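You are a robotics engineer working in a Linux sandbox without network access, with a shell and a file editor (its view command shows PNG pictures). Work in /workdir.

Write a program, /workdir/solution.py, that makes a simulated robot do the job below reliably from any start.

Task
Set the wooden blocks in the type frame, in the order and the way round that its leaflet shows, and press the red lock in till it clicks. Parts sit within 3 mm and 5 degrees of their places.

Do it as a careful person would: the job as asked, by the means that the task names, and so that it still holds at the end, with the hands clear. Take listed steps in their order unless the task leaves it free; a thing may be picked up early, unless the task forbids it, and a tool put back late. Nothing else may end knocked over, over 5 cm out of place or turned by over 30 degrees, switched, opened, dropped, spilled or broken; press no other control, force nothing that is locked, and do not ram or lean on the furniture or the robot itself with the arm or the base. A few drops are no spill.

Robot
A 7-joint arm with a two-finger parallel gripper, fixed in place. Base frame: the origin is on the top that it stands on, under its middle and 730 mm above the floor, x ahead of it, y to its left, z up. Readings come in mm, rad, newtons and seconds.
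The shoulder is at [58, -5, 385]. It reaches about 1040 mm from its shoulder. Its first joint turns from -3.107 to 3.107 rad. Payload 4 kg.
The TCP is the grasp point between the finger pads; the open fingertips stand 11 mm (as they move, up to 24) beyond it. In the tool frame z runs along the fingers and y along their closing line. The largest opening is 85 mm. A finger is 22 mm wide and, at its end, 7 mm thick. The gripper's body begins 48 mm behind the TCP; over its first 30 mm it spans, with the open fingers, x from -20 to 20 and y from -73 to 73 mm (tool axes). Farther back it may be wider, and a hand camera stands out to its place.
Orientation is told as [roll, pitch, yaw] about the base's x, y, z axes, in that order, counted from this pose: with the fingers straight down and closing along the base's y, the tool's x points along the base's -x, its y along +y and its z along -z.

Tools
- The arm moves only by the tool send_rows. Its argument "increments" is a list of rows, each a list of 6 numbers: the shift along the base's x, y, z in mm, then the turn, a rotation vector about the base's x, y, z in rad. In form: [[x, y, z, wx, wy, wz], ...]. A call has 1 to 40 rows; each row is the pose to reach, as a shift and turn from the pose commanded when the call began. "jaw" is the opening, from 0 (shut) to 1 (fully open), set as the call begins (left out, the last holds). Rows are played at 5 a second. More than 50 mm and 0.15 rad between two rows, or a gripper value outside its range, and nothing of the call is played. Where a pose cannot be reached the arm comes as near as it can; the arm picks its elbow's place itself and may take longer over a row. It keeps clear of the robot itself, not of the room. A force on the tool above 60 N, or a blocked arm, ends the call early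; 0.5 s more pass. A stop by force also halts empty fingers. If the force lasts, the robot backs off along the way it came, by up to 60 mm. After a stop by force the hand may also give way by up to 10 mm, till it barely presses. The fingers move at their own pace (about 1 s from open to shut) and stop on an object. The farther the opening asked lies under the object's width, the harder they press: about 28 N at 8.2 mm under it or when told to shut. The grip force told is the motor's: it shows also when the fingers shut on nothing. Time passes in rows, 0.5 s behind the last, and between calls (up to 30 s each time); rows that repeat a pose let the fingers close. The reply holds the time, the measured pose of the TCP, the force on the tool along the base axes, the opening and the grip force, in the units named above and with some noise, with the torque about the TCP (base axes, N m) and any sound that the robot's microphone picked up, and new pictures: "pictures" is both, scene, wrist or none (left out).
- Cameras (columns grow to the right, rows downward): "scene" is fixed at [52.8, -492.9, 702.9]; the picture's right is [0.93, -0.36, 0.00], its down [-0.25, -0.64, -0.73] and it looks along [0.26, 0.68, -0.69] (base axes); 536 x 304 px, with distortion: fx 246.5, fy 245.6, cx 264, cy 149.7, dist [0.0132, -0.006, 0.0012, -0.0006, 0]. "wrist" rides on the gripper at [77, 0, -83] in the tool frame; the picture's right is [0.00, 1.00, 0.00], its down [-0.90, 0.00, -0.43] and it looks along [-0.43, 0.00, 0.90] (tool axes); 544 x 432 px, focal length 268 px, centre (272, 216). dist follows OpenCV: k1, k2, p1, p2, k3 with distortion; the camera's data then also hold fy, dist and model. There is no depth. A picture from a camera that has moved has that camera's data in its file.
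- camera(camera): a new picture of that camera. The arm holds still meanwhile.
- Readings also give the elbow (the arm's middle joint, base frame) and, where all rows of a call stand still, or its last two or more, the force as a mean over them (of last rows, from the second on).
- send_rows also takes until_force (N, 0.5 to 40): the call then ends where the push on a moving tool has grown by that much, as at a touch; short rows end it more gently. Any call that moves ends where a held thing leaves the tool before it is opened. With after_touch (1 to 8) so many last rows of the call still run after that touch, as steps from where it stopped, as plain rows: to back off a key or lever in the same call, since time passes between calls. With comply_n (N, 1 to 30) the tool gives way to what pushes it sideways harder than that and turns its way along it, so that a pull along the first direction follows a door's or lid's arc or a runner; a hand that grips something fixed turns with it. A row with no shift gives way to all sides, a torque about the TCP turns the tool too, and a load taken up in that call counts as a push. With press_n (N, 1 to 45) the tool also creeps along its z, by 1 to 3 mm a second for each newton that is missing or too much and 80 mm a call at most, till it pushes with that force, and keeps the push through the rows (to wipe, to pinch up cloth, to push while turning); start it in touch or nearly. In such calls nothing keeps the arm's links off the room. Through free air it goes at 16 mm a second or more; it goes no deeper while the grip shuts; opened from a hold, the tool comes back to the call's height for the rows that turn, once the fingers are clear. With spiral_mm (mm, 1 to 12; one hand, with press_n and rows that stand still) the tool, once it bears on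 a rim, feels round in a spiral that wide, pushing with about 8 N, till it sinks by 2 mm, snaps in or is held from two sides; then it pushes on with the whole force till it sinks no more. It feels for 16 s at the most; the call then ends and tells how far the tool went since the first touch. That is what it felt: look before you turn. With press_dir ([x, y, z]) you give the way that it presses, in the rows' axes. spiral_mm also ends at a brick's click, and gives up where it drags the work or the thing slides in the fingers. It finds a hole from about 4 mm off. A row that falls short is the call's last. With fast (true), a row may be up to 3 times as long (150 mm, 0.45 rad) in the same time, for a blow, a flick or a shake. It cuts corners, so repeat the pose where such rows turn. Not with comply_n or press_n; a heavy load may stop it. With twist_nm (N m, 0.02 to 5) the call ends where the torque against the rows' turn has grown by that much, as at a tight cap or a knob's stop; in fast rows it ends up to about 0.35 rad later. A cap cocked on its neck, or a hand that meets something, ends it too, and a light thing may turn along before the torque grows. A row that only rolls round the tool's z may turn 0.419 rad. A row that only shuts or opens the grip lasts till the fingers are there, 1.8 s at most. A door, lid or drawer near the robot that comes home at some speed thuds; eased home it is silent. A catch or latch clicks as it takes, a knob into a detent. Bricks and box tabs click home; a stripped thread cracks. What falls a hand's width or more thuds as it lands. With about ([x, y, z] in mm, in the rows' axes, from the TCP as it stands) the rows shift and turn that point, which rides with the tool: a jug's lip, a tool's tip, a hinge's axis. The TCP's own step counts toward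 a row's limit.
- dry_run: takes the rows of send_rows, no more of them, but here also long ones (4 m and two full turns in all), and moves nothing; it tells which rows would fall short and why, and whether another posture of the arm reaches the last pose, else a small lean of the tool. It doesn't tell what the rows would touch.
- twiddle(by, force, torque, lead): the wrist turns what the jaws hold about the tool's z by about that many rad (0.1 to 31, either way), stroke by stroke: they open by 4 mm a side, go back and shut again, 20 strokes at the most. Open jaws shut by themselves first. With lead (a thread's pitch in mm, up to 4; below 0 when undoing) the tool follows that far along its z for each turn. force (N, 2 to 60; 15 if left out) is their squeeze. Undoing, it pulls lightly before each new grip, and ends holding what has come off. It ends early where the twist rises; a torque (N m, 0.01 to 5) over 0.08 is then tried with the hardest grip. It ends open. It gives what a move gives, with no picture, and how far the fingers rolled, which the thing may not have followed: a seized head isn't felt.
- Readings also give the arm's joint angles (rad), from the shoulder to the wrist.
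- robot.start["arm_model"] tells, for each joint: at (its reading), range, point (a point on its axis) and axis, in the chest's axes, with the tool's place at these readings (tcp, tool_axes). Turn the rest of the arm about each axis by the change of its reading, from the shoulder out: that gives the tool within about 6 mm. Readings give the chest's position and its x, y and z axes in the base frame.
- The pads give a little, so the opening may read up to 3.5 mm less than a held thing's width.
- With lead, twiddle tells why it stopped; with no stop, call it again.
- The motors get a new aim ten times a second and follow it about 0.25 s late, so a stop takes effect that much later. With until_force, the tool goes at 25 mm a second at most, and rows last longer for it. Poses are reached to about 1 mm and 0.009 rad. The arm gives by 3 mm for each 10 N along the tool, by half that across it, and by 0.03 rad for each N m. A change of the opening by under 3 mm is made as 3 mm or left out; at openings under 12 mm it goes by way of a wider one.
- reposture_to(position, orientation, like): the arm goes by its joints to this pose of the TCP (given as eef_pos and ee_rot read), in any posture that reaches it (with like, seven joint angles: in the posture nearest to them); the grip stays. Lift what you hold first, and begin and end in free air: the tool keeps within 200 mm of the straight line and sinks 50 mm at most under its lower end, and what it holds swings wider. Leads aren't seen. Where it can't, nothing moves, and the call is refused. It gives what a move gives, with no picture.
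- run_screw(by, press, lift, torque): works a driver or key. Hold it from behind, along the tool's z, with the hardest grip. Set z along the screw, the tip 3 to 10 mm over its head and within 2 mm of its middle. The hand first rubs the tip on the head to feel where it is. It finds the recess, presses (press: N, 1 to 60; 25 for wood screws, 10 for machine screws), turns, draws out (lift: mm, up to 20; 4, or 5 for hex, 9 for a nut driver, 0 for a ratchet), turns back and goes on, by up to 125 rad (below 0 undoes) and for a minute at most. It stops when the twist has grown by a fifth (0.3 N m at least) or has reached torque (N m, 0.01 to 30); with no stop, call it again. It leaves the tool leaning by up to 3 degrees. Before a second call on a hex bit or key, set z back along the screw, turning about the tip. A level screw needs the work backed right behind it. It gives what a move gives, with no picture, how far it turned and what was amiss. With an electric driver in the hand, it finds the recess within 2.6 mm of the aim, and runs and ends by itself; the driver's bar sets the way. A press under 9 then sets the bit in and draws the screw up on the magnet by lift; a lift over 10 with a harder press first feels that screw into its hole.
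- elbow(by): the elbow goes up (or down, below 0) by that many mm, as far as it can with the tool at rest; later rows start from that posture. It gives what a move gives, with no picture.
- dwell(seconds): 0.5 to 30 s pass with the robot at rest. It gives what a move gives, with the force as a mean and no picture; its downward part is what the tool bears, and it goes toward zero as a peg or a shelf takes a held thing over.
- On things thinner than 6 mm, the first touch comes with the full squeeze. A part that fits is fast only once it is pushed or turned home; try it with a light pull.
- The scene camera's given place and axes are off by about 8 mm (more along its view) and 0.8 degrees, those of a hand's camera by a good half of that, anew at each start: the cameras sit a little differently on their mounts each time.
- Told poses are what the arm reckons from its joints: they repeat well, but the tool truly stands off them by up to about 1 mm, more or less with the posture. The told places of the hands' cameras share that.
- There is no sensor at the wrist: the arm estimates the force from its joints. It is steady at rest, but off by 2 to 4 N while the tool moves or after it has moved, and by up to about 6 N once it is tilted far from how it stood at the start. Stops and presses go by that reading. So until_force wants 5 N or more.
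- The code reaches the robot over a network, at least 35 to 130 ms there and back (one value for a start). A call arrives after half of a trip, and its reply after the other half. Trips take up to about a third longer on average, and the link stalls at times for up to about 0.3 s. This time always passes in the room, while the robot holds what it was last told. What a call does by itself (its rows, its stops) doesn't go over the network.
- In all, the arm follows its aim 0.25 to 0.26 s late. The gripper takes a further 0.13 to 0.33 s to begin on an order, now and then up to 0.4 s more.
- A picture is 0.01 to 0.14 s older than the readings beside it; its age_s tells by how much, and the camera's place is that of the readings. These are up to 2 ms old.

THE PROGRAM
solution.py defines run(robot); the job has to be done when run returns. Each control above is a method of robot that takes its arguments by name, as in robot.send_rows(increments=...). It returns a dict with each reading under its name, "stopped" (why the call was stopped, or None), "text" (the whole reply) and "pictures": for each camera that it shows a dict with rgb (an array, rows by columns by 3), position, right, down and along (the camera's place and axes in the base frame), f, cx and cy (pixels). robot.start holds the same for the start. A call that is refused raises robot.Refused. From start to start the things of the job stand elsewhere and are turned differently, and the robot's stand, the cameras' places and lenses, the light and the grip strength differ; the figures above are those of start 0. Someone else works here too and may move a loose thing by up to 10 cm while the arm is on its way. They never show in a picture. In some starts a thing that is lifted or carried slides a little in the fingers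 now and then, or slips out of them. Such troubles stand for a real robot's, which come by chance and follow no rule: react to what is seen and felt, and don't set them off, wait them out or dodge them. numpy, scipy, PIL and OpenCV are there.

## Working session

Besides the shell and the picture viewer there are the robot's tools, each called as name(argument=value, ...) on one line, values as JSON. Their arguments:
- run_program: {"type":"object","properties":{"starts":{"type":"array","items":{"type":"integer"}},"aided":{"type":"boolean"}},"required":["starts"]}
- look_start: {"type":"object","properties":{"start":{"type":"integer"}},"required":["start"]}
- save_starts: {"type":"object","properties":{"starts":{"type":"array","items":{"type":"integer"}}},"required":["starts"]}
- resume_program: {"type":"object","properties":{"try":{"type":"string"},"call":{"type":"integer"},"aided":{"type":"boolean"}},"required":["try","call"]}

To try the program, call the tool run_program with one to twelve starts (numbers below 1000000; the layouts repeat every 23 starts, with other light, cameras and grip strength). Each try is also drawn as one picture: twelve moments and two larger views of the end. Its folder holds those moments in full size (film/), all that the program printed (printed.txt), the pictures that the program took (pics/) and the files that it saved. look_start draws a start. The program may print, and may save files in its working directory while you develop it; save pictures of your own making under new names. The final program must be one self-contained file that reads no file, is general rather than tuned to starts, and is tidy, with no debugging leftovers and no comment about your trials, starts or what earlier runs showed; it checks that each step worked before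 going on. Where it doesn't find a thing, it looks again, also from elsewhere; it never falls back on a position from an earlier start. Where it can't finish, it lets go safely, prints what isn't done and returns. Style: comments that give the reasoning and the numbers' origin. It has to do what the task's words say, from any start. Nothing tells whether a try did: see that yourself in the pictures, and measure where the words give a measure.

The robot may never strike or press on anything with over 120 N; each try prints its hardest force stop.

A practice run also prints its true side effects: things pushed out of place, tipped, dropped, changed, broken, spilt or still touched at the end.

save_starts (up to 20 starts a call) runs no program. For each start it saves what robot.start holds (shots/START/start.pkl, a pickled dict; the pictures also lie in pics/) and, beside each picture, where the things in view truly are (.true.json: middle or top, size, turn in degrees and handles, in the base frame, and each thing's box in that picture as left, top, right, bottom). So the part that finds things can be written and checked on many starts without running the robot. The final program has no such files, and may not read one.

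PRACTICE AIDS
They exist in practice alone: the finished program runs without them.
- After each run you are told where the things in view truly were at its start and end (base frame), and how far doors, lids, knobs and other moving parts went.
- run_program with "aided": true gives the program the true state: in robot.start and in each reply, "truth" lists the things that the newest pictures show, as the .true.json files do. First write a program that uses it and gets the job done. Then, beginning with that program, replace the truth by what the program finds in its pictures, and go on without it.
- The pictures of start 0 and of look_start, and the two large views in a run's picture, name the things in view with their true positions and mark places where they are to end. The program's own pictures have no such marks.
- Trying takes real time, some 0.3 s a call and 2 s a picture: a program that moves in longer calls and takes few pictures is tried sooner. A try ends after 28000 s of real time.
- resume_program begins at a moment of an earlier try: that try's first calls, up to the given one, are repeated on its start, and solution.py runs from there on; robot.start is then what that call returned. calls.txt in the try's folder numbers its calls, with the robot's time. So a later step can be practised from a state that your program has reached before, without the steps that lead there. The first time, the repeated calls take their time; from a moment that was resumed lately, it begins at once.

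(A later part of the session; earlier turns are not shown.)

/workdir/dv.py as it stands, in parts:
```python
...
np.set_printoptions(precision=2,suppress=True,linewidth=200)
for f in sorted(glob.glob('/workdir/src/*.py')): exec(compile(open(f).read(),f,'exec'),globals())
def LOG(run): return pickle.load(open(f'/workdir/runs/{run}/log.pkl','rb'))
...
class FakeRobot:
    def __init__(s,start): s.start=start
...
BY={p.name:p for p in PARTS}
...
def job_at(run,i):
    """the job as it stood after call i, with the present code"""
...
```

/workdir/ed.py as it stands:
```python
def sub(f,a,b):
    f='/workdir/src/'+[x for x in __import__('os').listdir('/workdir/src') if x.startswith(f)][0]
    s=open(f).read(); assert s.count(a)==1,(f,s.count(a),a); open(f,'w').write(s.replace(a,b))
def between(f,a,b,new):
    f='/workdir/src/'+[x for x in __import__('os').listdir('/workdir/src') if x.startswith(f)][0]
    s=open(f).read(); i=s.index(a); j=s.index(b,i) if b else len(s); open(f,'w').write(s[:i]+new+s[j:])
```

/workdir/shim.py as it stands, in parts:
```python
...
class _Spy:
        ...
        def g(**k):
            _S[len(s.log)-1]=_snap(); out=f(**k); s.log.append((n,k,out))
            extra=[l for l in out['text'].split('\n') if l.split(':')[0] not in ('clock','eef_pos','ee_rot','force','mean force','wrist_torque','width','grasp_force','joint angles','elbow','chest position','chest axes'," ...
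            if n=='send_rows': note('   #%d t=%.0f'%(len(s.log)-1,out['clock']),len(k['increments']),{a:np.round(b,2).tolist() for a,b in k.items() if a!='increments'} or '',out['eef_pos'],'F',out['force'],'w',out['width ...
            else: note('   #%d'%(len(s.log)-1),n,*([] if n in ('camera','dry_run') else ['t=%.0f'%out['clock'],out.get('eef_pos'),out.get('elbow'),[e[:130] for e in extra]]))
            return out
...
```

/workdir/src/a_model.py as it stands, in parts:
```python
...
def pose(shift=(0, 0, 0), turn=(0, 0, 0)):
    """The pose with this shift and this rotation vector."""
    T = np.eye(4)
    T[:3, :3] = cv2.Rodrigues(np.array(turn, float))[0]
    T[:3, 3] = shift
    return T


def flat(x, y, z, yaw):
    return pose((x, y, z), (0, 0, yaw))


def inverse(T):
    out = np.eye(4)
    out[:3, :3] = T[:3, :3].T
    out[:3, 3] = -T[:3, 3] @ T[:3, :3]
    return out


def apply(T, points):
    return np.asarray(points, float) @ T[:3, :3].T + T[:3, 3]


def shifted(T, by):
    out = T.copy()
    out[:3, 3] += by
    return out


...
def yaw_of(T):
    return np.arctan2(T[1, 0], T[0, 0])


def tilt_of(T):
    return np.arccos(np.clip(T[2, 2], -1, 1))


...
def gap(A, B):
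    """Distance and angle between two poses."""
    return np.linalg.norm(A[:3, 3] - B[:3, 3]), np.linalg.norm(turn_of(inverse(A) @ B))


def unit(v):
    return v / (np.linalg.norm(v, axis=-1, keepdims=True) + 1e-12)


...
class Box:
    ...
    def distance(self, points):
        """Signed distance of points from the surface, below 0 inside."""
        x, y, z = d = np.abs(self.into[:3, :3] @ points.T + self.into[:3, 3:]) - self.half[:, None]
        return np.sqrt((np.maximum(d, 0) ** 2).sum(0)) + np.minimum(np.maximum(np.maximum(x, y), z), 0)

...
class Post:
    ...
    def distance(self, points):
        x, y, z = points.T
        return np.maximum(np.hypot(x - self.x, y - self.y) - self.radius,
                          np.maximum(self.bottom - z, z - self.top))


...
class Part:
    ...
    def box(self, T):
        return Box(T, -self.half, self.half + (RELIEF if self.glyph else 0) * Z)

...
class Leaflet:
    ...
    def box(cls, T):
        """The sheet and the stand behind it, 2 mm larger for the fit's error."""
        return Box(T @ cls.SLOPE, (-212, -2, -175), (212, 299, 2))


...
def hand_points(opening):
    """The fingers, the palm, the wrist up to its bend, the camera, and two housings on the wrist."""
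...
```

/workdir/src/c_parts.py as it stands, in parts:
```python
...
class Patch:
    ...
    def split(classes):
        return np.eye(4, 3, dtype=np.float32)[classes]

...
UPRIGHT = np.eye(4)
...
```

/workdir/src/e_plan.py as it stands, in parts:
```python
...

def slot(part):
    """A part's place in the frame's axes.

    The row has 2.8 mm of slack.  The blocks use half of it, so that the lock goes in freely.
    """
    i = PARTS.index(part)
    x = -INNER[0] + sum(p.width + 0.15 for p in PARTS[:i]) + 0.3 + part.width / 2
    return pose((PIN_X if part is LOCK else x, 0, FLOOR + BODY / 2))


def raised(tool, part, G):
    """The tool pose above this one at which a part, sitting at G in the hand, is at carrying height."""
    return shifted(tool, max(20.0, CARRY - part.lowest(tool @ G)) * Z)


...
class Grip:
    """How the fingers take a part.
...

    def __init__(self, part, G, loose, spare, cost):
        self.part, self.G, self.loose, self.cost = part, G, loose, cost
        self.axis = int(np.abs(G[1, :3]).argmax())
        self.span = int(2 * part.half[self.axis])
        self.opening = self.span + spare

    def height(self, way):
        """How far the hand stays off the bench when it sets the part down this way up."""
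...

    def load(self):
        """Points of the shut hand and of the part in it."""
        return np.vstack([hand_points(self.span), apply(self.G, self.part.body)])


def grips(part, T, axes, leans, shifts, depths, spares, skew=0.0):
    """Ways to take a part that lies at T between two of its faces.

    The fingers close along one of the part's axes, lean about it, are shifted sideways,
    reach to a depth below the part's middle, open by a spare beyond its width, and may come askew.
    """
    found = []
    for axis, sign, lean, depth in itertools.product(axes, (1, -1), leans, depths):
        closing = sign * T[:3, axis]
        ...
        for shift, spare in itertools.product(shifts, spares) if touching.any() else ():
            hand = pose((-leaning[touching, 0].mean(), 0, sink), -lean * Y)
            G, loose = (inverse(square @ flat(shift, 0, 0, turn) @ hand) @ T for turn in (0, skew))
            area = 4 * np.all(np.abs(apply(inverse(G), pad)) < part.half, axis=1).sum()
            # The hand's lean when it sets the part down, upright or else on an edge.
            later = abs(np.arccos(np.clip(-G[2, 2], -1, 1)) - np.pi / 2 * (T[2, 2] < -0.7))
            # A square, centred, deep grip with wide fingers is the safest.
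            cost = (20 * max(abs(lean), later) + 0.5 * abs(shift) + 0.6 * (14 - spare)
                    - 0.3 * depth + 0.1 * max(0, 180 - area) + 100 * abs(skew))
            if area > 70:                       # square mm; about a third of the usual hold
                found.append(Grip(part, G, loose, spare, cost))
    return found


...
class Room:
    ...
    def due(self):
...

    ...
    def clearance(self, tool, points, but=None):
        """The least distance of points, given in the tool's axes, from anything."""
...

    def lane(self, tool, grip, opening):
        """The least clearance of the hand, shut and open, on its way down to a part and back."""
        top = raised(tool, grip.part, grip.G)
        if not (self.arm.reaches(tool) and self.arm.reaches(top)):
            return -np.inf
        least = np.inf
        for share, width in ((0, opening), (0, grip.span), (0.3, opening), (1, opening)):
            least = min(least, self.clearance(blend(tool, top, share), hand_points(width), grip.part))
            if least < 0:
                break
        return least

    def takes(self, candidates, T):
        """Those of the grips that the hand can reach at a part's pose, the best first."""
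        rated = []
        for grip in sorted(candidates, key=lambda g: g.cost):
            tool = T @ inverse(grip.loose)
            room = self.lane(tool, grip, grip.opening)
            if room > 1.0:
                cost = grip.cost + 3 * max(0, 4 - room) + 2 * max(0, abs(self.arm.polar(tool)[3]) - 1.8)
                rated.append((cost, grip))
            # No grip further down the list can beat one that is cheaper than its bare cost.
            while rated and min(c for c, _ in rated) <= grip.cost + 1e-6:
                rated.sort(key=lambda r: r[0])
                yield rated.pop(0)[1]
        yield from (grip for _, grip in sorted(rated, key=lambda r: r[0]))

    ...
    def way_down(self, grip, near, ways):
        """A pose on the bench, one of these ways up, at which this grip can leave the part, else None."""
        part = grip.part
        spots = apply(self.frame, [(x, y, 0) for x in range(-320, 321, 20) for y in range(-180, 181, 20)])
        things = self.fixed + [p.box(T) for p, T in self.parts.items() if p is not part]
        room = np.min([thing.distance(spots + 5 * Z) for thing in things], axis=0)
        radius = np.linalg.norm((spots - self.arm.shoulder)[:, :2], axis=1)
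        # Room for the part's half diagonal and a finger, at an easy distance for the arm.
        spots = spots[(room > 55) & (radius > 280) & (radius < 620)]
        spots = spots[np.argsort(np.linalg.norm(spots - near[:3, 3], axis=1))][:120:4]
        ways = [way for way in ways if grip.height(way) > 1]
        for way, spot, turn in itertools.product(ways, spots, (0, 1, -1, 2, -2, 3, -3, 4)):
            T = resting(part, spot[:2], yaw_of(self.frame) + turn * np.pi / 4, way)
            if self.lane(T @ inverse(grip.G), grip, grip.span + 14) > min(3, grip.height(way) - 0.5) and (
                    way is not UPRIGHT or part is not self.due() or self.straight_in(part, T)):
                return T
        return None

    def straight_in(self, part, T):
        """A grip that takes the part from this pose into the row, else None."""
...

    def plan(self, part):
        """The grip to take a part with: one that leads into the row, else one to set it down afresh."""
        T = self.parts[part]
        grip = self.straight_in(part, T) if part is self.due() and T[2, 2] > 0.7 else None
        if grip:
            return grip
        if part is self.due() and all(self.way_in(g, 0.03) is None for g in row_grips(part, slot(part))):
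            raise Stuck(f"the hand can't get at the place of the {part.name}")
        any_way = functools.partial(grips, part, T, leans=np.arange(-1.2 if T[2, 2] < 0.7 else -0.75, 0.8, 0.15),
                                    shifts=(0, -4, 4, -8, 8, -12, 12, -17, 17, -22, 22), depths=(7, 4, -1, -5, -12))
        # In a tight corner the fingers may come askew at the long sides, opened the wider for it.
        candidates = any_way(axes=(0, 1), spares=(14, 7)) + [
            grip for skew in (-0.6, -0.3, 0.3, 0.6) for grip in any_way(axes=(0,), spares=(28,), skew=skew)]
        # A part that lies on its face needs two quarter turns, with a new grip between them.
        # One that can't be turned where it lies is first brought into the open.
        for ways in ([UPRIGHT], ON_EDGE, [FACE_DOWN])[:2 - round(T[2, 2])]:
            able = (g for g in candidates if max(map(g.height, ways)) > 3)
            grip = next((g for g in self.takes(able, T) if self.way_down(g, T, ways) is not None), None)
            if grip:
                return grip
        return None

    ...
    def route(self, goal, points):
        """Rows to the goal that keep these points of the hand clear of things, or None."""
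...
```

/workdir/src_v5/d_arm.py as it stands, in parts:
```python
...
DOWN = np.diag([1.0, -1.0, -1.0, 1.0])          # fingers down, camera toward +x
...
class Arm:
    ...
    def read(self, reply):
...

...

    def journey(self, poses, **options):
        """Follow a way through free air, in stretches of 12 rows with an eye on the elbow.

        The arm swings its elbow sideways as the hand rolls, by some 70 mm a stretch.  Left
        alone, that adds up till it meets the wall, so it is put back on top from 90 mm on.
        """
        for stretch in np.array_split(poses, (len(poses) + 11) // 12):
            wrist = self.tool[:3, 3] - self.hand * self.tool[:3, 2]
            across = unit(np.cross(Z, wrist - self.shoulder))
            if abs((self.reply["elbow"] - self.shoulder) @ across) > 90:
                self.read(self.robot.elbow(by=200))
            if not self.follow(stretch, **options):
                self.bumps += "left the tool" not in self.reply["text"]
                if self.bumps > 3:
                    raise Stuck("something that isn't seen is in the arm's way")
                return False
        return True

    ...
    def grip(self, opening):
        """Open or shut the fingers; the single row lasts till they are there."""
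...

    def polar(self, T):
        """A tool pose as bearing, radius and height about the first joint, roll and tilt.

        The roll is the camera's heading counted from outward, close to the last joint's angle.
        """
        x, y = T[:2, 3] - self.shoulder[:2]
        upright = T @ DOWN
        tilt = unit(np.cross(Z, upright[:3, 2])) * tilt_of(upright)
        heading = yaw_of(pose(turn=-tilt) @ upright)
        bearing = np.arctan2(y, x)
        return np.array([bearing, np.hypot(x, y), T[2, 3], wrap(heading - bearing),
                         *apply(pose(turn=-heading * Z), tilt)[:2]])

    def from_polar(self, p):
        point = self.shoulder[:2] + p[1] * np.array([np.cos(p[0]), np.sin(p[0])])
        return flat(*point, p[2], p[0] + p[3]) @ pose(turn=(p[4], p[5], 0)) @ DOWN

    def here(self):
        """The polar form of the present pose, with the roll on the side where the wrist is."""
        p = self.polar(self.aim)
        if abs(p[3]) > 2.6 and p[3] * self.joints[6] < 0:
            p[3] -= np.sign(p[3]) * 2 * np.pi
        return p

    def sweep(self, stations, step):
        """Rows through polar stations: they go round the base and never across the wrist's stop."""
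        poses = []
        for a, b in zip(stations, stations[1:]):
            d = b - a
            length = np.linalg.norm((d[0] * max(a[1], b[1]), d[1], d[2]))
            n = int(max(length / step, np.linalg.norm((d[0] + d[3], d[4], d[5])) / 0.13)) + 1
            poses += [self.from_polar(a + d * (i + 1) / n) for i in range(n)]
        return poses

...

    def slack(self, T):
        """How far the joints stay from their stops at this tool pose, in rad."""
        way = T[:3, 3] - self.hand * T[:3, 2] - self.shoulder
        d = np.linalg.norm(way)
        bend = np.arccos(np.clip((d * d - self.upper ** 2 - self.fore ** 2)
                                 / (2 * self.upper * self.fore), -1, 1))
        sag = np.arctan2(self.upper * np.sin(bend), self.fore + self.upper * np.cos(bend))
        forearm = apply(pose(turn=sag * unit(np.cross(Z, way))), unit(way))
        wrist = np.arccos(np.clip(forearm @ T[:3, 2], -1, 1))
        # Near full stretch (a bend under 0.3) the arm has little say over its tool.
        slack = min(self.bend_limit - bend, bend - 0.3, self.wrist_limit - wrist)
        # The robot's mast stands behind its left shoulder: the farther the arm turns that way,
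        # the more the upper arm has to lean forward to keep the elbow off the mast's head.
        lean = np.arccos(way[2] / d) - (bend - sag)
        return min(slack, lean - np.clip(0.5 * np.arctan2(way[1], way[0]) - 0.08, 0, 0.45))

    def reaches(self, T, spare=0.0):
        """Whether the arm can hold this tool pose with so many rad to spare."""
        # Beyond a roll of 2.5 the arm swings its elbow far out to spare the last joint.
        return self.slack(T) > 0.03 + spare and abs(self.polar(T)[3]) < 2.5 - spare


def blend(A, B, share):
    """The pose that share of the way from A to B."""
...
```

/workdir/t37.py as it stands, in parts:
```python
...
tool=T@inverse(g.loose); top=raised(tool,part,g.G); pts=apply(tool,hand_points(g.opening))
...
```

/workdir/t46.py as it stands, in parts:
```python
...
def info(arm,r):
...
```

```bash
cd /workdir && export OMP_NUM_THREADS=1 && cp -r src src_v6 && grep -n 'polar(' src/*.py | cut -c1-150 && cat > /tmp/e1.py <<'EOF'
import sys; sys.path.insert(0,'/workdir')
from ed import *
between('d','    def journey(','            wrist = ','''    def journey(self, poses, **options):
        """Follow a way through free air, in stretches with an eye on the elbow.

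        The arm swings its elbow sideways as the hand rolls, by some 70 mm in 12 rows, and three
        times as fast while the hand leans.  Left alone, that adds up till it meets the wall
        or the leaflet, so it is put back on top from 90 mm on.
        """
        rows = 12 if max(tilt_of(T @ DOWN) for T in poses) < 0.4 else 4
        for stretch in np.array_split(poses, -(-len(poses) // rows)):
''')
between('d','    def polar(','    def here(','''    def polar(self, T):
        """A tool pose as bearing, radius and height about the first joint, roll and tilt.

        The roll is the camera's heading counted from outward, close to the last joint's angle.
        The tilt is about the outward and the sideways axis.
        """
        x, y = T[:2, 3] - self.shoulder[:2]
        bearing = np.arctan2(y, x)
        upright = pose(turn=-bearing * Z) @ T @ DOWN
        tilt = unit(np.cross(Z, upright[:3, 2])) * tilt_of(upright)
        return np.array([bearing, np.hypot(x, y), T[2, 3], yaw_of(pose(turn=-tilt) @ upright), *tilt[:2]])

    def from_polar(self, p):
        point = self.shoulder[:2] + p[1] * np.array([np.cos(p[0]), np.sin(p[0])])
        return flat(*point, p[2], p[0]) @ pose(turn=(p[4], p[5], 0)) @ pose(turn=p[3] * Z) @ DOWN

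''')
sub('d','''            n = int(max(length / step, np.linalg.norm((d[0] + d[3], d[4], d[5])) / 0.13)) + 1
''','''            turn = abs(d[0] + d[3]) + abs(d[3]) * max(np.hypot(*a[4:]), np.hypot(*b[4:])) + np.hypot(*d[4:])
            n = int(max(length / step, turn / 0.135)) + 1       # a row may turn by 0.15
''')
between('d','    def slack(','    def reaches(','''    def posture(self, T):
        """The arm at a tool pose, with its elbow on top.

        Gives its bearing, the upper arm's lean, the elbow's bend, and the hand's direction in
        the forearm's axes (x inward, y sideways, z along it).
        """
        x, y, z = way = T[:3, 3] - self.hand * T[:3, 2] - self.shoulder
        d, bearing = np.linalg.norm(way), np.arctan2(y, x)
        bend = np.arccos(np.clip((d * d - self.upper ** 2 - self.fore ** 2)
                                 / (2 * self.upper * self.fore), -1, 1))
        lean = np.arccos(z / d) - np.arctan2(self.fore * np.sin(bend), self.upper + self.fore * np.cos(bend))
        forearm = pose(turn=bearing * Z) @ pose(turn=(lean + bend) * Y)
        return bearing, lean, bend, T[:3, 2] @ forearm[:3, :3]

    def slack(self, T):
        """How far the joints stay from their stops at this tool pose, in rad."""
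        bearing, lean, bend, hand = self.posture(T)
        # Near full stretch (a bend under 0.3) the arm has little say over its tool.
        slack = min(self.bend_limit - bend, bend - 0.3, self.wrist_limit - np.arccos(np.clip(hand[2], -1, 1)))
        # The robot's mast stands behind its left shoulder: the farther the arm turns that way,
        # the more the upper arm has to lean forward to keep the elbow off the mast's head.
        return min(slack, lean - np.clip(0.5 * bearing - 0.08, 0, 0.45))

    def strain(self, T):
        """How far the hand leans sideways while it points out beyond the line of the forearm.

        Rather than turn its wrist over for that, the arm swings its elbow out, by some 400 mm a rad.
        """
        inward, sideways, _ = self.posture(T)[3]
        return abs(sideways) * (inward < 0.15)

''')
sub('e','''                cost = grip.cost + 3 * max(0, 4 - room) + 2 * max(0, abs(self.arm.polar(tool)[3]) - 1.8)
                rated.append((cost, grip))
''','''                awkward = 2 * max(0, abs(self.arm.polar(tool)[3]) - 1.8) + 50 * self.arm.strain(tool)
                rated.append((grip.cost + 3 * max(0, 4 - room) + awkward, grip))
''')
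sub('e','''            if self.lane(T @ inverse(grip.G), grip, grip.span + 14) > min(3, grip.height(way) - 0.5) and (
                    way is not UPRIGHT or part is not self.due() or self.straight_in(part, T)):
                return T
''','''            tool, room = T @ inverse(grip.G), min(3, grip.height(way) - 0.5)
            if self.arm.strain(tool) < 0.15 and self.lane(tool, grip, grip.span + 14) > room and (
                    way is not UPRIGHT or part is not self.due() or self.straight_in(part, T)):
                return T
''')
EOF
python3 /tmp/e1.py; cat > t48.py <<'EOF'
from dv import *
import importlib
j=job_at('034_start92',104); arm=j.arm; rng=np.random.default_rng(0); mx=0; ms=0
for i in range(2000):
    a,b=[np.r_[rng.uniform(-1.5,2.5),rng.uniform(150,650),rng.uniform(30,300),rng.uniform(-2.5,2.5),rng.uniform(-.9,.9,2)*rng.choice([0,.3,1])] for _ in range(2)]
    if i%2: b=a+(b-a)*rng.uniform(0,1,6)*rng.integers(0,2,6)
    assert abs(arm.polar(arm.from_polar(a))-a).max()<1e-6
    P=[arm.from_polar(a)]+arm.sweep([a,b],30); g=np.array([gap(p,q) for p,q in zip(P,P[1:])]); mx=max(mx,g[:,1].max()); ms=max(ms,g[:,0].max())
print(mx,ms)
exec(open('t46.py').read().split('D=[]')[0].split('import os')[1])
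for n,k,r in j.L[96:124]:
    if n!='camera': print(np.array(info(arm,r)),arm.posture(arm.tool)[3],round(arm.slack(arm.tool),2),round(arm.strain(arm.tool),2))
EOF
timeout 300 python3 t48.py; timeout 250 python3 t37.py 032_start19 90
```

```text
src/d_arm.py:97:    def polar(self, T):
src/d_arm.py:110:    def from_polar(self, p):
src/d_arm.py:116:        p = self.polar(self.aim)
src/d_arm.py:128:            poses += [self.from_polar(a + d * (i + 1) / n) for i in range(n)]
src/d_arm.py:137:        return abs(off) > 1.3 and abs(self.polar(goal)[3] + off) > 2.7
src/d_arm.py:170:        return self.slack(T) > 0.03 + spare and abs(self.polar(T)[3]) < 2.5 - spare
src/e_plan.py:201:                cost = grip.cost + 3 * max(0, 4 - room) + 2 * max(0, abs(self.arm.polar(tool)[3]) - 1.8)
src/e_plan.py:215:        return min(tools, key=lambda T: abs(self.arm.polar(T)[3])) @ grip.G if tools else None
src/e_plan.py:272:            at = [self.arm.from_polar([*p[:3], 0, 0, 0])[:3, 3] for p in (start, hub, end)]
src/e_plan.py:281:        start, end = arm.here(), arm.polar(goal)
src/e_plan.py:298:            near.sort(key=lambda q: -self.clearance(arm.from_polar(q), points))
src/e_plan.py:315:        spots = [arm.from_polar([bearing, 280, 140, roll, 0, 0]) for bearing in bearings]
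src/f_job.py:32:            tool = arm.from_polar([*arm.polar(frame @ pose((x, y, z)))[:3], roll, 0, 0])
0.1349910937329228 29.987154108980363
[-27.59   0.22   0.36] [0.2  0.35 0.91] 0.09 0.0
[-46.19   0.16   0.36] [0.15 0.35 0.92] 0.11 0.0
[-44.68   0.17   0.36] [0.16 0.35 0.92] 0.11 0.0
[-17.77   0.27   0.36] [0.25 0.35 0.9 ] 0.07 0.0
[-60.    -0.12   0.46] [-0.1   0.44  0.89] 0.07 0.44
[-34.49  -0.22   0.46] [-0.2   0.44  0.87] 0.1 0.44
[-34.69  -0.22   0.46] [-0.2   0.44  0.87] 0.1 0.44
[-61.91  -0.11   0.46] [-0.1   0.44  0.89] 0.08 0.44
[-89.73   0.24  -0.  ] [ 0.24 -0.    0.97] 0.13 0.0
[-3.14  0.24 -0.  ] [ 0.23 -0.    0.97] 0.13 0.0
[-103.93    0.41    0.14] [0.39 0.14 0.91] 0.28 0.0
[-44.16   0.41   0.14] [0.39 0.14 0.91] 0.28 0.0
[-65.16   0.74  -0.04] [ 0.67 -0.04  0.74] 0.54 0.0
[-62.33   0.66  -0.38] [ 0.57 -0.37  0.73] 0.51 0.0
[-63.72   0.62  -0.38] [ 0.54 -0.37  0.75] 0.52 0.0
[-59.61   0.58  -0.38] [ 0.51 -0.37  0.78] 0.54 0.0
[-60.29   0.58  -0.38] [ 0.51 -0.37  0.78] 0.54 0.0
[-64.98   0.66  -0.38] [ 0.57 -0.37  0.73] 0.51 0.0
[-69.52   0.6   -0.07] [ 0.56 -0.07  0.82] 0.7 0.0
[120.9   -0.44  -0.54] [-0.36 -0.52  0.77] 0.19 0.52
[65.19 -0.44 -0.54] [-0.36 -0.52  0.78] 0.19 0.52
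[304.23   0.39  -0.77] [ 0.28 -0.7   0.66] 0.3 0.0
[299.6    0.35  -0.75] [ 0.25 -0.68  0.69] 0.37 0.0
[299.65   0.34  -0.75] [ 0.24 -0.68  0.69] 0.37 0.0
[303.2    0.4   -0.76] [ 0.28 -0.69  0.67] 0.31 0.0
plan 7s
lane 1.7 skew 0.60 lean 0.30 [-12.16  -0.    32.51] [8, 61, 165, 1, 10, 100, 153, 312, 100, 85, 2] self 2.8
[((-246, 181, 169), 28), ((-220, 174, 169), 41), ((-220, 174, 169), 40), ((-220, 174, 169), 38), ((-220, 174, 169), 36), ((-220, 174, 169), 35), ((-220, 174, 169), 34), ((-220, 174, 169), 35), ((-220, 174, 169), 34), ((-220, 174, 169), 33), ((-220, 174, 169), 32), ((-220, 174, 169), 29), ((-220, 174, 169), 28), ((-220, 174, 169), 28), ((-220, 174, 169), 28), ((-220, 174, 169), 30), ((-220, 174, 169), 31), ((-220, 174, 169), 33), ((-220, 174, 169), 36), ((-199, 181, 151), 29), ((-178, 186, 133), 23), ((-158, 190, 115), 15), ((-137, 191, 97), 17), ((-117, 192, 79), 1)]
0s
[-60.84 257.93  10.5 ] -44.95716492190979
None
3s
```

```bash
cd /workdir && export OMP_NUM_THREADS=1 && python3 rep.py 034_start65 034_start88 034_start97 034_start93 | grep -v 'elbow\|leaflet' | cut -c1-150
```

```text
== 034_start65
10 calibrate 7 0.96 [-2.35 3.86 -3.87] [-0.18 -6.13 -2.54]
19 calibrate 17 0.98 [-1.94 3.69 -3.19] [-0.01 -7.18 0.83]
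28 calibrate 35 0.97 [-1.94 3.63 -3.01] [-0.44 -7.27 1.5 ]
38 calibrate 51 0.96 [-1.97 3.5 -2.77] [-0.57 -7.03 1.29]
38 TAKE drop axis 1 cost 0.3
46 LOST drop
50  FOUND drop
50 TAKE drop axis 1 cost 0.3
65 TAKE T axis 1 cost 0.3
80 TAKE N axis 1 cost 2.7
112 EXAMINE [133.79 253.64 18.5 ] 3 I 0.29 [124.83 230. -45.64] [ 1. -0.08 0.01] -57.18
122 EXAMINE [108.58 228.43 18.5 ] 3 I 0.0 [124.46 244.76 18.97] [0.05 0.01 1. ] 7.85
130 EXAMINE [ 87.97 207.82 18.5 ] 2 I 0.0 [110.07 229.81 19.55] [ 0.13 -0. 0.99] 7.86
134  FOUND I
   (x1)
148 EXAMINE [-102.65 178.39 10.5 ] 2 I 0.62 [-102.57 178.24 11.04] [0.01 0. 1. ] 0.43
161  FOUND I
161 EXAMINE [-102.57 178.24 10.5 ] 2 I 0.6 [-102.62 178.4 10.7 ] [0.04 0.02 1. ] -0.58
175  FOUND I
175 EXAMINE [-102.62 178.4 10.5 ] 2 I 0.63 [-102.48 178.16 10.99] [ 0. -0. 1.] 0.44
188  FOUND I
188 EXAMINE [-102.48 178.16 10.5 ] 2 I 0.62 [-102.59 178.05 10.98] [-0. -0. 1.] 0.35
== 034_start88
9 calibrate 19 0.98 [ 0.51 -3.13 1.18] [-3.39 -3.32 2.73]
   (x2)
9 calibrate 22 0.96 [ 0.49 -3.14 1.16] [-3.28 -3.16 2.02]
20 calibrate 40 0.96 [ 0.19 -3.18 2.25] [-3.26 -2.49 0.8 ]
20 TAKE drop axis 1 cost 0.3
37 TAKE T axis 1 cost 0.3
52 TAKE N axis 1 cost 1.6
82  FOUND I
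82 EXAMINE [-100.82 181.13 10.5 ] 3 I 0.68 [-102.28 177.61 10.94] [-0.01 -0.01 1. ] 0.25
95  FOUND I
95 EXAMINE [-102.28 177.61 10.5 ] 2 I 0.63 [-102.18 177.74 10.99] [-0. -0. 1.] 0.43
108  FOUND I
108 EXAMINE [-102.18 177.74 10.5 ] 2 I 0.63 [-102.21 177.67 10.93] [ 0.01 -0. 1. ] 0.27
121  FOUND I
121 EXAMINE [-102.21 177.67 10.5 ] 2 I 0.62 [-102.57 177.97 11.3 ] [-0.02 -0. 1. ] 0.49
121 TAKE I axis 0 cost 70.8
129 SET DOWN I [-60.24 257.47 10.5 ] [0. 0. 1.]
137 TAKE I axis 1 cost 15.6
154 TAKE R axis 1 cost 0.3
171 TAKE P axis 0 cost 16.8
180 SET DOWN P [250.86 228.97 10.5 ] [0. 0. 1.]
186 TAKE P axis 1 cost 0.3
204 TAKE leaf axis 1 cost 0.3
223 PROOFREAD unseen ['drop', 'T']
225 PROOFREAD unseen ['drop']
   (x1)
227 TAKE lock axis 1 cost 0.3
239 down [0.21 0.13 1.4 ]
244 pressed -0.5 snap
== 034_start97
12 calibrate 22 0.99 [ 0.15 -0.06 -1.77] [-0.13 -3.84 -2.4 ]
   (x2)
14 calibrate 32 0.98 [ 0.23 -0.49 -1.61] [-0.99 -3.93 -2.65]
25 calibrate 52 0.97 [-0.03 -0.38 -0.94] [-0.59 -3.56 -3.27]
25 TAKE drop axis 1 cost -2.1
32 SET DOWN drop [625.06 251.6 10.5 ] [0. 0. 1.]
33 LOST drop
38  FOUND drop
38 TAKE drop axis 1 cost -2.1
41  FORGET drop 0.19 0.0
41  FOUND drop
41 TAKE drop axis 1 cost -2.1
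47 SET DOWN drop [610.91 265.73 10.5 ] [0. 0. 1.]
53 TAKE drop axis 1 cost 2.7
71 TAKE T axis 1 cost 0.3
89 TAKE N axis 1 cost 0.3
106 TAKE I axis 1 cost 18.4
121 TAKE R axis 0 cost -2.1
128 SET DOWN R [596.9 110.16 10.5 ] [0. 0. 1.]
135 TAKE R axis 1 cost 0.3
144 LOST R
148  FOUND R
148 TAKE R axis 1 cost 0.3
164 TAKE P axis 1 cost 0.3
171 LOST P
185 EXAMINE [450.62 139.85 10.5 ] 3 P 0.86 [453.19 143.32 21.34] [0. 0.48 0.88] 0.07
185 TAKE P axis 1 cost 0.4
201 TAKE leaf axis 1 cost -2.1
207 SET DOWN leaf [271.55 208.88 10.5 ] [0. 0. 1.]
213 TAKE leaf axis 1 cost 0.3
232 PROOFREAD unseen []
232 TAKE lock axis 1 cost 0.3
243 down [ 0.51 -0.3 0.9 ]
248 pressed -0.1 snap
== 034_start93
10 calibrate 21 0.98 [-4.2 -1.72 -7.15] [ 3.18 -2.71 -6.47]
   (x2)
10 calibrate 24 0.97 [-4.15 -1.95 -7.13] [ 2.84 -2.78 -6.48]
21 calibrate 47 0.98 [-4.57 -1.83 -6.95] [ 3.16 -1.92 -7.61]
21 TAKE drop axis 1 cost 7.1
28 LOST drop
41 EXAMINE [306.74 76.81 10.5 ] 3 drop 0.87 [312.05 65.42 24.95] [ 0.05 -0.23 0.97] 8.27
41 TAKE drop axis 1 cost 8.5
57 TAKE T axis 1 cost 7.1
72 TAKE N axis 1 cost 2.7
78 LOST N
83  FOUND N
83 TAKE N axis 1 cost 2.7
98 TAKE I axis 1 cost 9.9
104 SET DOWN I [ 321.6 -137.34 10.5 ] [0. 0. 1.]
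109 TAKE I axis 1 cost 1.6
124 TAKE R axis 1 cost 0.3
141 TAKE P axis 1 cost 2.7
158 TAKE leaf axis 1 cost 0.3
175 PROOFREAD unseen []
175 TAKE lock axis 1 cost 7.1
190 down [-0.02 -0.4 1.17]
195 pressed -0.11 snap
```

```bash
cd /workdir && export OMP_NUM_THREADS=1 && cat > t49.py <<'EOF'
from dv import *
run=sys.argv[1]; j=job_at(run,int(sys.argv[2])); room=j.room; arm=j.arm
part=BY['I']; T=room.parts[part]=flat(-102.6,178.2,10.5,np.radians(41))
print(room.leaflet[:3,3],np.degrees(yaw_of(room.leaflet)))
any_way = functools.partial(grips, part, T, leans=np.arange(-0.75, 0.8, 0.15), shifts=(0, -4, 4, -8, 8, -12, 12, -17, 17, -22, 22), depths=(7, 4, -1, -5, -12))
C=any_way(axes=(0, 1), spares=(14, 7)) + [grip for skew in (-0.6, -0.3, 0.3, 0.6) for grip in any_way(axes=(0,), spares=(28,), skew=skew)]
R=[]
for g in C:
    if g.height(UPRIGHT)<=3: continue
    tool=T@inverse(g.loose); top=raised(tool,part,g.G)
    if not (arm.reaches(tool) and arm.reaches(top)): continue
    best=(1e9,)
    for share,width in ((0,g.opening),(0,g.span),(.3,g.opening),(1,g.opening)):
        H=hand_points(width); P=apply(blend(tool,top,share),H)
        for k in (0,3,4,10):
            d=room.fixed[k].distance(P); best=min(best,(d.min(),k,share,tuple(H[d.argmin()].round().tolist())))
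    R.append((best,round(gap(g.G,g.loose)[1],2),round(np.arccos(-tool[2,2]),2),g.axis,g.G[:3,3].round(),arm.polar(tool)))
R.sort(key=lambda r:-r[0][0])
for r in R[:25]: print('%.1f'%r[0][0],r[0][1:],*r[1:])
EOF
timeout 500 python3 t49.py 034_start65 148
```

```text
[-86.57 342.88   0.  ] 52.12004586013173
-2.7 (3, 0, (-56.0, 0.0, -82.0)) 0.6 0.3 0 [-9.  0. 26.] [  2.32 257.01  32.97   0.57  -0.16   0.25]
-2.8 (10, 0, (102.0, 14.0, -102.0)) 0.6 0.3 0 [-12.  -0.  33.] [  2.32 261.85  37.97   0.57  -0.16   0.25]
-2.9 (3, 0, (-56.0, 0.0, -82.0)) 0.6 0.3 0 [-7. -0. 31.] [  2.32 256.85  37.97   0.57  -0.16   0.25]
-3.0 (3, 0, (-56.0, 0.0, -82.0)) 0.6 0.3 0 [-10.  -0.  23.] [  2.32 256.8   29.97   0.57  -0.16   0.25]
-5.2 (10, 0, (102.0, 14.0, -102.0)) 0.6 0.3 0 [-14.   0.  28.] [  2.32 262.01  32.97   0.57  -0.16   0.25]
-5.6 (10, 0, (102.0, 14.0, -102.0)) 0.6 0.45 0 [ 7.  0. 19.] [  2.33 242.51  30.17   0.56  -0.24   0.38]
-6.0 (0, 1, (-11.0, 31.0, 12.0)) 0.3 0.3 0 [-7. -0. 31.] [  2.31 257.37  37.97   0.27  -0.08   0.29]
-6.1 (3, 0, (-56.0, 0.0, -82.0)) 0.6 0.3 0 [-5.  0. 25.] [  2.32 253.01  32.97   0.57  -0.16   0.25]
-6.2 (0, 1, (-11.0, 31.0, 7.0)) 0.6 0.45 0 [ 8. -0. 21.] [  2.33 242.66  33.17   0.56  -0.24   0.38]
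-6.3 (0, 1, (-11.0, 31.0, 12.0)) 0.6 0.45 0 [ 7. -0. 27.] [  2.32 246.08  38.17   0.56  -0.24   0.38]
-6.3 (3, 0, (-56.0, 0.0, -82.0)) 0.6 0.3 0 [-4. -0. 30.] [  2.32 252.85  37.97   0.57  -0.16   0.25]
-6.3 (10, 0, (102.0, 14.0, -102.0)) 0.6 0.3 0 [-14.  -0.  25.] [  2.32 261.8   29.97   0.57  -0.16   0.25]
-6.4 (3, 0, (-56.0, 0.0, -82.0)) 0.6 0.3 0 [-6. -0. 22.] [  2.32 252.81  29.97   0.57  -0.16   0.25]
-6.5 (0, 1, (-19.0, 33.0, -17.0)) 0.3 0.3 0 [-9.  0. 26.] [  2.31 257.55  32.97   0.27  -0.08   0.29]
-7.1 (10, 0, (102.0, 14.0, -102.0)) 0.6 0.3 0 [-17.   0.  34.] [  2.32 266.85  37.97   0.57  -0.16   0.25]
-7.2 (10, 0, (102.0, 14.0, -102.0)) 0.3 0.3 0 [-10.  -0.  23.] [  2.31 257.31  29.97   0.27  -0.08   0.29]
-7.4 (4, 1, (-19.0, 20.0, -17.0)) 0.6 0.45 0 [10. -0. 17.] [  2.33 238.51  30.17   0.56  -0.24   0.38]
-7.4 (0, 1, (-8.0, -44.0, -1.0)) 0.0 0.75 1 [-1.  0. 27.] [  2.39 242.52  29.63   1.47  -0.75   0.08]
-7.4 (0, 1, (8.0, 44.0, -1.0)) 0.0 0.75 1 [ 1.  0. 27.] [  2.39 242.52  29.63  -1.67  -0.75   0.08]
-7.6 (0, 0.3, (-19.0, 33.0, -27.0)) 0.0 0.3 0 [-12.  -0.  33.] [  2.31 262.52  37.97  -0.02   0.01   0.3 ]
-7.7 (3, 0, (-56.0, 22.0, -82.0)) 0.3 0.3 0 [-5.  0. 25.] [  2.31 253.55  32.97   0.27  -0.08   0.29]
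-7.8 (0, 1, (-11.0, 27.0, 7.0)) 0.6 0.45 0 [11. -0. 20.] [  2.33 238.66  33.17   0.56  -0.24   0.38]
-7.9 (10, 0, (102.0, 14.0, -102.0)) 0.6 0.45 0 [ 4.  0. 23.] [  2.32 246.66  33.17   0.56  -0.24   0.38]
-7.9 (3, 0, (-56.0, 22.0, -82.0)) 0.3 0.3 0 [-4. -0. 30.] [  2.31 253.37  37.97   0.27  -0.08   0.29]
-8.0 (10, 0, (102.0, 14.0, -102.0)) 0.3 0.3 0 [-12.  -0.  33.] [  2.31 262.37  37.97   0.27  -0.08   0.29]
```

```bash
cd /workdir && ls runs/033_start19/film | head -20; python3 -c "
from PIL import Image; import glob
for f in sorted(glob.glob('/workdir/runs/033_start19/film/*'))[:14]: print(f, Image.open(f).size)"; grep -n 'TAKE I' -A14 runs/033_start19/notes.txt | cut -c1-170 | head -40
```

```text
00_0s.png
01_40s.png
02_81s.png
03_106s.png
04_126s.png
05_149s.png
06_177s.png
07_221s.png
08_262s.png
09_325s.png
10_382s.png
11_442s.png
/workdir/runs/033_start19/film/00_0s.png (640, 400)
/workdir/runs/033_start19/film/01_40s.png (640, 400)
/workdir/runs/033_start19/film/02_81s.png (640, 400)
/workdir/runs/033_start19/film/03_106s.png (640, 400)
/workdir/runs/033_start19/film/04_126s.png (640, 400)
/workdir/runs/033_start19/film/05_149s.png (640, 400)
/workdir/runs/033_start19/film/06_177s.png (640, 400)
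/workdir/runs/033_start19/film/07_221s.png (640, 400)
/workdir/runs/033_start19/film/08_262s.png (640, 400)
/workdir/runs/033_start19/film/09_325s.png (640, 400)
/workdir/runs/033_start19/film/10_382s.png (640, 400)
/workdir/runs/033_start19/film/11_442s.png (640, 400)
146:TAKE I axis 0 cost 70.8 47 [-12.16  -0.    32.51]
147-   #91 elbow t=210 [-272.9, 187.4, 170.2] [-50.3, 276.9, 682.2] ['out of reach, approached as far as the arm can: row 1']
148-   #92 t=212 7 {'jaw': 0.55} [-192.7, 199.3, 124.8] F [-0.2, 0.4, 1.1] w 47.2 
149-   #93 elbow t=213 [-192.7, 199.4, 124.9] [-69.9, 263.9, 686.1] ['out of reach, approached as far as the arm can: row 1']
150-   #94 t=215 7 {'jaw': 0.55} [-117.0, 192.3, 79.5] F [0.1, 0.1, 1.7] w 47.2 
151-   #95 camera
152-frame 0.55 [0. 0. 0.] [0. 0. 0.]
153-fit I ['1.00'] [-103.39  178.41   10.5 ] 40.69 0.0 
154-recognise [('I', 0.82)]
155-   #96 t=216 1  [-118.5, 192.1, 63.0] F [-0.1, -0.5, 1.6] w 47.2 
156-   #97 t=218 9 {'until_force': 8} [-118.4, 192.5, 37.5] F [0.6, -0.5, 1.6] w 47.2 
157-   #98 t=220 1 {'jaw': 0.11} [-118.4, 192.5, 37.6] F [0.6, -0.3, 1.7] w 19.1 
158-   #99 t=221 4  [-118.9, 192.7, 80.6] F [0.7, -0.1, 2.4] w 19.1 
159-SET DOWN I [-61.   258.23  10.5 ] [0. 0. 1.]
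160-   #100 elbow t=225 [-118.7, 192.2, 79.7] [-143.9, 214.9, 684.0] ['out of reach, approached as far as the arm can: row 1']
--
169:TAKE I axis 1 cost 15.6 64 [-7.77  0.   24.64]
170-   #108 t=244 7 {'jaw': 0.75} [-59.1, 269.4, 78.8] F [-0.1, 0.4, 1.2] w 64.0 
171-   #109 t=246 6 {'jaw': 0.75} [-68.8, 266.3, 75.5] F [0.2, 0.3, 1.2] w 64.0 
172-   #110 camera
173-frame 0.78 [ 0.   -0.51  0.  ] [-0.    0.    0.37]
174-fit I ['1.00'] [-64.74 253.77  10.5 ] -44.77 0.0 
175-recognise [('I', 0.84)]
176-   #111 t=247 1  [-72.5, 261.1, 59.3] F [-0.1, -0.3, 1.1] w 64.0 
177-   #112 t=249 9 {'until_force': 8} [-72.4, 261.1, 33.5] F [0.8, -0.2, 2.1] w 64.0 
178-   #113 t=251 1 {'jaw': 0.47} [-72.4, 261.2, 33.8] F [0.7, -0.4, 2.3] w 50.2 
179-   #114 t=252 4  [-72.7, 261.7, 75.7] F [0.2, 0.5, 0.7] w 50.2 
180-   #115 t=254 7  [52.1, 300.7, 75.7] F [1.2, -0.1, 0.3] w 50.2 
181-   #116 t=256 6  [166.9, 287.0, 75.2] F [1.3, -1.1, 1.3] w 50.2 
182-   #117 camera
183-in hand 0.90 [-0.73 -0.19  0.  ] [0.05 0.01 0.03]
```

```bash
cd /workdir && export OMP_NUM_THREADS=1 && cat > t49.py <<'EOF'
from dv import *
run=sys.argv[1]; j=job_at(run,int(sys.argv[2])); room=j.room; arm=j.arm
part=BY['I']; T=room.parts[part]=flat(-102.6,178.2,10.5,np.radians(41))
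print(room.leaflet[:3,3],np.degrees(yaw_of(room.leaflet)))
any_way = functools.partial(grips, part, T, leans=np.arange(-1.35, 1.4, 0.15), shifts=(0, -4, 4, -8, 8, -12, 12, -17, 17, -22, 22), depths=(7, 4, -1, -5, -12))
C=any_way(axes=(0, 1), spares=(14, 7)) + [grip for skew in (-0.6, -0.3, 0.3, 0.6) for grip in any_way(axes=(0,), spares=(28,), skew=skew)]
C+=[grip for skew in (-0.3,-0.15,.15, 0.3) for grip in any_way(axes=(1,), spares=(22,), skew=skew)]
R=[]
for g in C:
    if g.height(UPRIGHT)<=3: continue
    tool=T@inverse(g.loose)
    if not arm.reaches(tool): continue
    best=(1e9,)
    for share,width in ((0,g.opening),(0,g.span)):
        H=hand_points(width); P=apply(tool,H)
        for k in (0,1,3,4,10):
            d=room.fixed[k].distance(P); best=min(best,(d.min(),k,share,tuple(H[d.argmin()].round().tolist())))
    R.append((best,round(gap(g.G,g.loose)[1],2),round(np.arccos(-tool[2,2]),2),g.axis,g.opening,g.G[:3,3].round(),arm.polar(tool),round(g.height(UPRIGHT)),round(arm.strain(tool),2)))
R.sort(key=lambda r:-r[0][0])
for r in R[:12]: print('%.1f'%r[0][0],r[0][1:],*r[1:])
print()
for r in [r for r in R if r[1]==0][:16]: print('%.1f'%r[0][0],r[0][1:],*r[1:])
EOF
timeout 500 python3 t49.py 034_start65 148
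```

```text
[-86.57 342.88   0.  ] 52.12004586013173
11.0 (10, 0, (20.0, 73.0, -78.0)) 0.3 0.9 1 72 [ 2.  0. 26.] [  2.39 244.74  28.4    1.17  -0.83   0.35] 6 0.0
11.0 (10, 0, (-20.0, -73.0, -78.0)) 0.3 0.9 1 72 [-2.  0. 26.] [  2.39 244.74  28.4   -1.97  -0.83   0.35] 7 0.0
10.4 (10, 0, (20.0, 73.0, -78.0)) 0.3 0.9 1 72 [ 2.  0. 21.] [  2.37 244.29  25.4    1.19  -0.83   0.34] 3 0.0
10.4 (10, 0, (-20.0, -73.0, -78.0)) 0.3 0.9 1 72 [-2. -0. 21.] [  2.37 244.29  25.4   -1.96  -0.83   0.34] 4 0.0
10.3 (0, 0, (19.0, 58.0, -22.0)) 0.3 0.9 1 72 [-4.  0. 23.] [  2.37 244.36  28.4   -1.96  -0.83   0.34] 7 0.0
10.3 (0, 0, (-19.0, -58.0, -22.0)) 0.3 0.9 1 72 [ 4.  0. 23.] [  2.37 244.36  28.4    1.18  -0.83   0.34] 6 0.0
9.9 (10, 0, (-20.0, -73.0, -78.0)) 0.15 1.05 1 72 [-4.  0. 25.] [  2.39 243.61  26.68  -1.82  -1.02   0.26] 7 0.0
9.8 (10, 0, (20.0, 73.0, -78.0)) 0.3 0.9 1 72 [-0.  0. 24.] [  2.39 244.66  25.4    1.17  -0.83   0.35] 3 0.0
9.8 (10, 0, (-20.0, -73.0, -78.0)) 0.3 0.9 1 72 [ 0.  0. 24.] [  2.39 244.66  25.4   -1.97  -0.83   0.35] 4 0.0
9.4 (10, 0, (-20.0, -73.0, -78.0)) 0.15 1.05 1 72 [-4.  0. 19.] [  2.37 243.07  23.68  -1.8   -1.02   0.24] 4 0.0
9.4 (0, 0, (19.0, 61.0, -32.0)) 0.3 0.9 1 72 [-5. -0. 18.] [  2.36 243.98  25.4   -1.94  -0.84   0.32] 4 0.0
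9.4 (0, 0, (-19.0, -61.0, -32.0)) 0.3 0.9 1 72 [ 5.  0. 18.] [  2.36 243.98  25.4    1.2   -0.84   0.32] 3 0.0

8.5 (0, 0, (20.0, 62.0, -41.0)) 0.0 1.05 1 57 [ 0. -0. 27.] [  2.41 243.02  23.68  -1.69  -1.04   0.13] 4 0.0
8.0 (0, 0, (20.0, 63.0, -41.0)) 0.0 1.05 1 64 [ 0. -0. 27.] [  2.41 243.02  23.68  -1.69  -1.04   0.13] 4 0.0
7.0 (0, 0, (20.0, 62.0, -41.0)) 0.0 1.2 1 57 [-11.   0.  23.] [  2.38 242.33  29.5   -1.67  -1.19   0.11] 7 0.0
6.5 (0, 0, (20.0, 63.0, -41.0)) 0.0 1.2 1 64 [-11.   0.  23.] [  2.38 242.33  29.5   -1.67  -1.19   0.11] 7 0.0
5.9 (0, 0, (20.0, 62.0, -41.0)) 0.0 1.05 1 57 [-2.  0. 23.] [  2.39 242.47  23.68  -1.67  -1.04   0.11] 4 0.0
5.4 (0, 0, (20.0, 63.0, -41.0)) 0.0 1.05 1 64 [-2.  0. 23.] [  2.39 242.47  23.68  -1.67  -1.04   0.11] 4 0.0
4.6 (0, 0, (20.0, 62.0, -41.0)) 0.0 1.2 1 57 [-13.   0.  19.] [  2.37 241.98  29.5   -1.65  -1.2    0.09] 7 0.0
4.2 (0, 0, (20.0, 62.0, -41.0)) 0.0 1.05 1 57 [-4.  0. 25.] [  2.39 242.54  26.68  -1.67  -1.04   0.11] 7 0.0
4.2 (0, 0, (20.0, 63.0, -41.0)) 0.0 1.2 1 64 [-13.   0.  19.] [  2.37 241.98  29.5   -1.65  -1.2    0.09] 7 0.0
3.7 (0, 0, (20.0, 63.0, -41.0)) 0.0 1.05 1 64 [-4.  0. 25.] [  2.39 242.54  26.68  -1.67  -1.04   0.11] 7 0.0
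3.5 (0, 0, (20.0, 68.0, -52.0)) 0.0 1.05 1 64 [-4.  0. 19.] [  2.37 242.09  23.68  -1.66  -1.05   0.09] 4 0.0
3.5 (0, 0, (20.0, 68.0, -52.0)) 0.0 1.05 1 57 [-4.  0. 19.] [  2.37 242.09  23.68  -1.66  -1.05   0.09] 4 0.0
3.4 (0, 0, (20.0, 62.0, -41.0)) 0.0 1.2 1 57 [-14.   0.  15.] [  2.35 241.7   29.5   -1.63  -1.2    0.07] 7 0.0
3.2 (0, 0, (20.0, 63.0, -41.0)) 0.0 1.2 1 64 [-14.   0.  15.] [  2.35 241.7   29.5   -1.63  -1.2    0.07] 7 0.0
2.1 (0, 0, (20.0, 62.0, -41.0)) 0.0 1.05 1 57 [-6.  0. 21.] [  2.37 242.16  26.68  -1.66  -1.05   0.09] 7 0.0
1.7 (0, 0, (20.0, 63.0, -41.0)) 0.0 1.05 1 64 [-6.  0. 21.] [  2.37 242.16  26.68  -1.66  -1.05   0.09] 7 0.0
```

```bash
cd /workdir && export OMP_NUM_THREADS=1 && cat > /tmp/e1.py <<'EOF'
import sys; sys.path.insert(0,'/workdir')
from ed import *
sub('e','''    def __init__(self, part, G, loose, spare, cost):
        self.part, self.G, self.loose, self.cost = part, G, loose, cost
''','''    def __init__(self, part, G, loose, spare, cost, draw=0):
        self.part, self.G, self.loose, self.cost, self.draw = part, G, loose, cost, draw
''')
sub('e','''    def load(self):''','''    def way_out(self, tool):
        """Tool poses from the part up to carrying height; from under a thing it is first drawn out level."""
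        back = -unit(tool[:3, 2] * (1, 1, 0))
        way = [tool] + [shifted(tool, 3 * Z + d * back) for d in range(0, self.draw + 1, 30) if self.draw]
        return way + [raised(way[-1], self.part, self.G)]

    def load(self):''')
sub('e','def grips(part, T, axes, leans, shifts, depths, spares, skew=0.0):','def grips(part, T, axes, leans, shifts, depths, spares, skew=0.0, draw=0):')
sub('e','+ 100 * abs(skew))','+ 100 * abs(skew) + draw / 6)')
sub('e','Grip(part, G, loose, spare, cost))','Grip(part, G, loose, spare, cost, draw))')
between('e','        top = raised(tool, grip.part, grip.G)\n','            if least < 0','''        way, least = grip.way_out(tool), np.inf
        if not (self.arm.reaches(tool) and self.arm.reaches(way[-1])):
            return -np.inf
        for T, width in ((tool, grip.span), *((T, opening) for T in (*way, blend(*way[-2:], 0.3)))):
            least = min(least, self.clearance(T, hand_points(width), grip.part))
''')
between('e','        any_way = functools','        # A part that lies on its face','''        any_way = functools.partial(grips, part, T, axes=(0, 1), spares=(14, 7), depths=(7, 4, -1, -5, -12),
                                    leans=np.arange(-1.2 if T[2, 2] < 0.7 else -0.75, 0.8, 0.15),
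                                    shifts=(0, -4, 4, -8, 8, -12, 12, -17, 17, -22, 22))
        candidates = any_way()
        # Under the stand's plate the hand has to lean far and come in level.
        for draw in DRAWS:
            candidates += any_way(leans=np.arange(-1.35, -0.7, 0.15), draw=draw)
        # In a tight corner the fingers may come askew at the long sides, opened the wider for it.
        for skew in SKEWS:
            candidates += any_way(axes=(0,), spares=(28,), skew=skew)
''')
sub('e','\ndef slot(part):','DRAWS=(60,120); SKEWS=(-0.6,-0.3,0.3,0.6)\n\ndef slot(part):')
EOF
python3 /tmp/e1.py; cat > t37.py <<'EOF'
from dv import *
run=sys.argv[1]; j=job_at(run,int(sys.argv[2])); room=j.room; arm=j.arm
part=BY['I']; T=room.parts[part]=flat(-102.7,178.3,10.5,np.radians(41))
t=time.time(); g=room.plan(part); print('plan %.0fs'%(time.time()-t))
tool=T@inverse(g.loose); top=g.way_out(tool)[-1]; pts=apply(tool,hand_points(g.opening))
print('lane %.1f'%room.lane(tool,g,g.opening),'draw',g.draw,'skew %.2f'%gap(g.G,g.loose)[1],'lean %.2f'%np.arccos(-tool[2,2]),g.G[:3,3],[int(s.distance(pts).min()) for s in room.fixed[:11]],'self %.1f'%part.box(T).distance(pts).min(),arm.polar(top))
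def show(P,pts): print(None if P is None else [(tuple(p[:3,3].astype(int).tolist()),int(room.clearance(p,pts))) for p in P[::3]])
t=time.time(); show(room.route(top,hand_points(g.opening)),hand_points(g.opening)); print('%.0fs'%(time.time()-t))
del room.parts[part]; arm.aim=top; arm.joints=np.zeros(7); g.draw=0
place=room.way_down(g,top@g.G,[UPRIGHT]); print(place[:3,3],np.degrees(yaw_of(place)))
t=time.time(); show(room.route(raised(place@inverse(g.G),part,g.G),g.load()),g.load()); print('%.0fs'%(time.time()-t))
EOF
timeout 250 python3 t37.py 034_start65 148;  timeout 250 python3 t37.py 032_start19 90
```

```text
plan 9s
plan 13s
lane 1.7 draw 0 skew 0.60 lean 0.30 [-12.16  -0.    32.51] [8, 61, 165, 1, 10, 100, 153, 312, 100, 85, 2] self 2.8 [  2.32 261.64  79.97   0.57  -0.16   0.25]
[((-246, 181, 169), 28), ((-220, 174, 169), 38), ((-220, 174, 169), 34), ((-220, 174, 169), 33), ((-220, 174, 169), 28), ((-220, 174, 169), 30), ((-220, 174, 169), 36), ((-158, 190, 115), 15)]
0s
[-60.84 257.93  10.5 ] -44.95716492190979
None
3sTraceback (most recent call last):
  File "/workdir/t37.py", line 5, in <module>
    tool=T@inverse(g.loose); top=g.way_out(tool)[-1]; pts=apply(tool,hand_points(g.opening))
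                   ^^^^^^^
AttributeError: 'NoneType' object has no attribute 'loose'
```

```bash
cd /workdir && export OMP_NUM_THREADS=1 && cat > t50.py <<'EOF'
from dv import *
run=sys.argv[1]; j=job_at(run,int(sys.argv[2])); room=j.room; arm=j.arm
part=BY['I']; T=room.parts[part]=flat(-102.6,178.2,10.5,np.radians(41))
any_way = functools.partial(grips, part, T, axes=(0,1),spares=(14,7),leans=np.arange(-1.35, 1.4, 0.15), shifts=(0, -4, 4, -8, 8, -12, 12, -17, 17, -22, 22), depths=(7, 4, -1, -5, -12))
R=[]
for g in any_way(draw=150):
    if g.height(UPRIGHT)<=3: continue
    tool=T@inverse(g.loose)
    if not arm.reaches(tool): continue
    c=room.clearance(tool,hand_points(g.opening),part)
    if c>2:
        way=g.way_out(tool)
        R.append((c,g.opening,g.G[:3,3].round(),g.G[2,:3].round(1),arm.polar(tool),[ (round(room.clearance(U,hand_points(g.opening),part)),int(np.argmin([s.distance(apply(U,hand_points(g.opening))).min() for s in room.fixed]))) for U in way],round(arm.slack(way[-1]),2)))
R.sort(key=lambda r:-r[0])
for r in R[:10]: print('%.1f'%r[0],*r[1:])
EOF
timeout 500 python3 t50.py 034_start65 148
```

```text
(no output)
```

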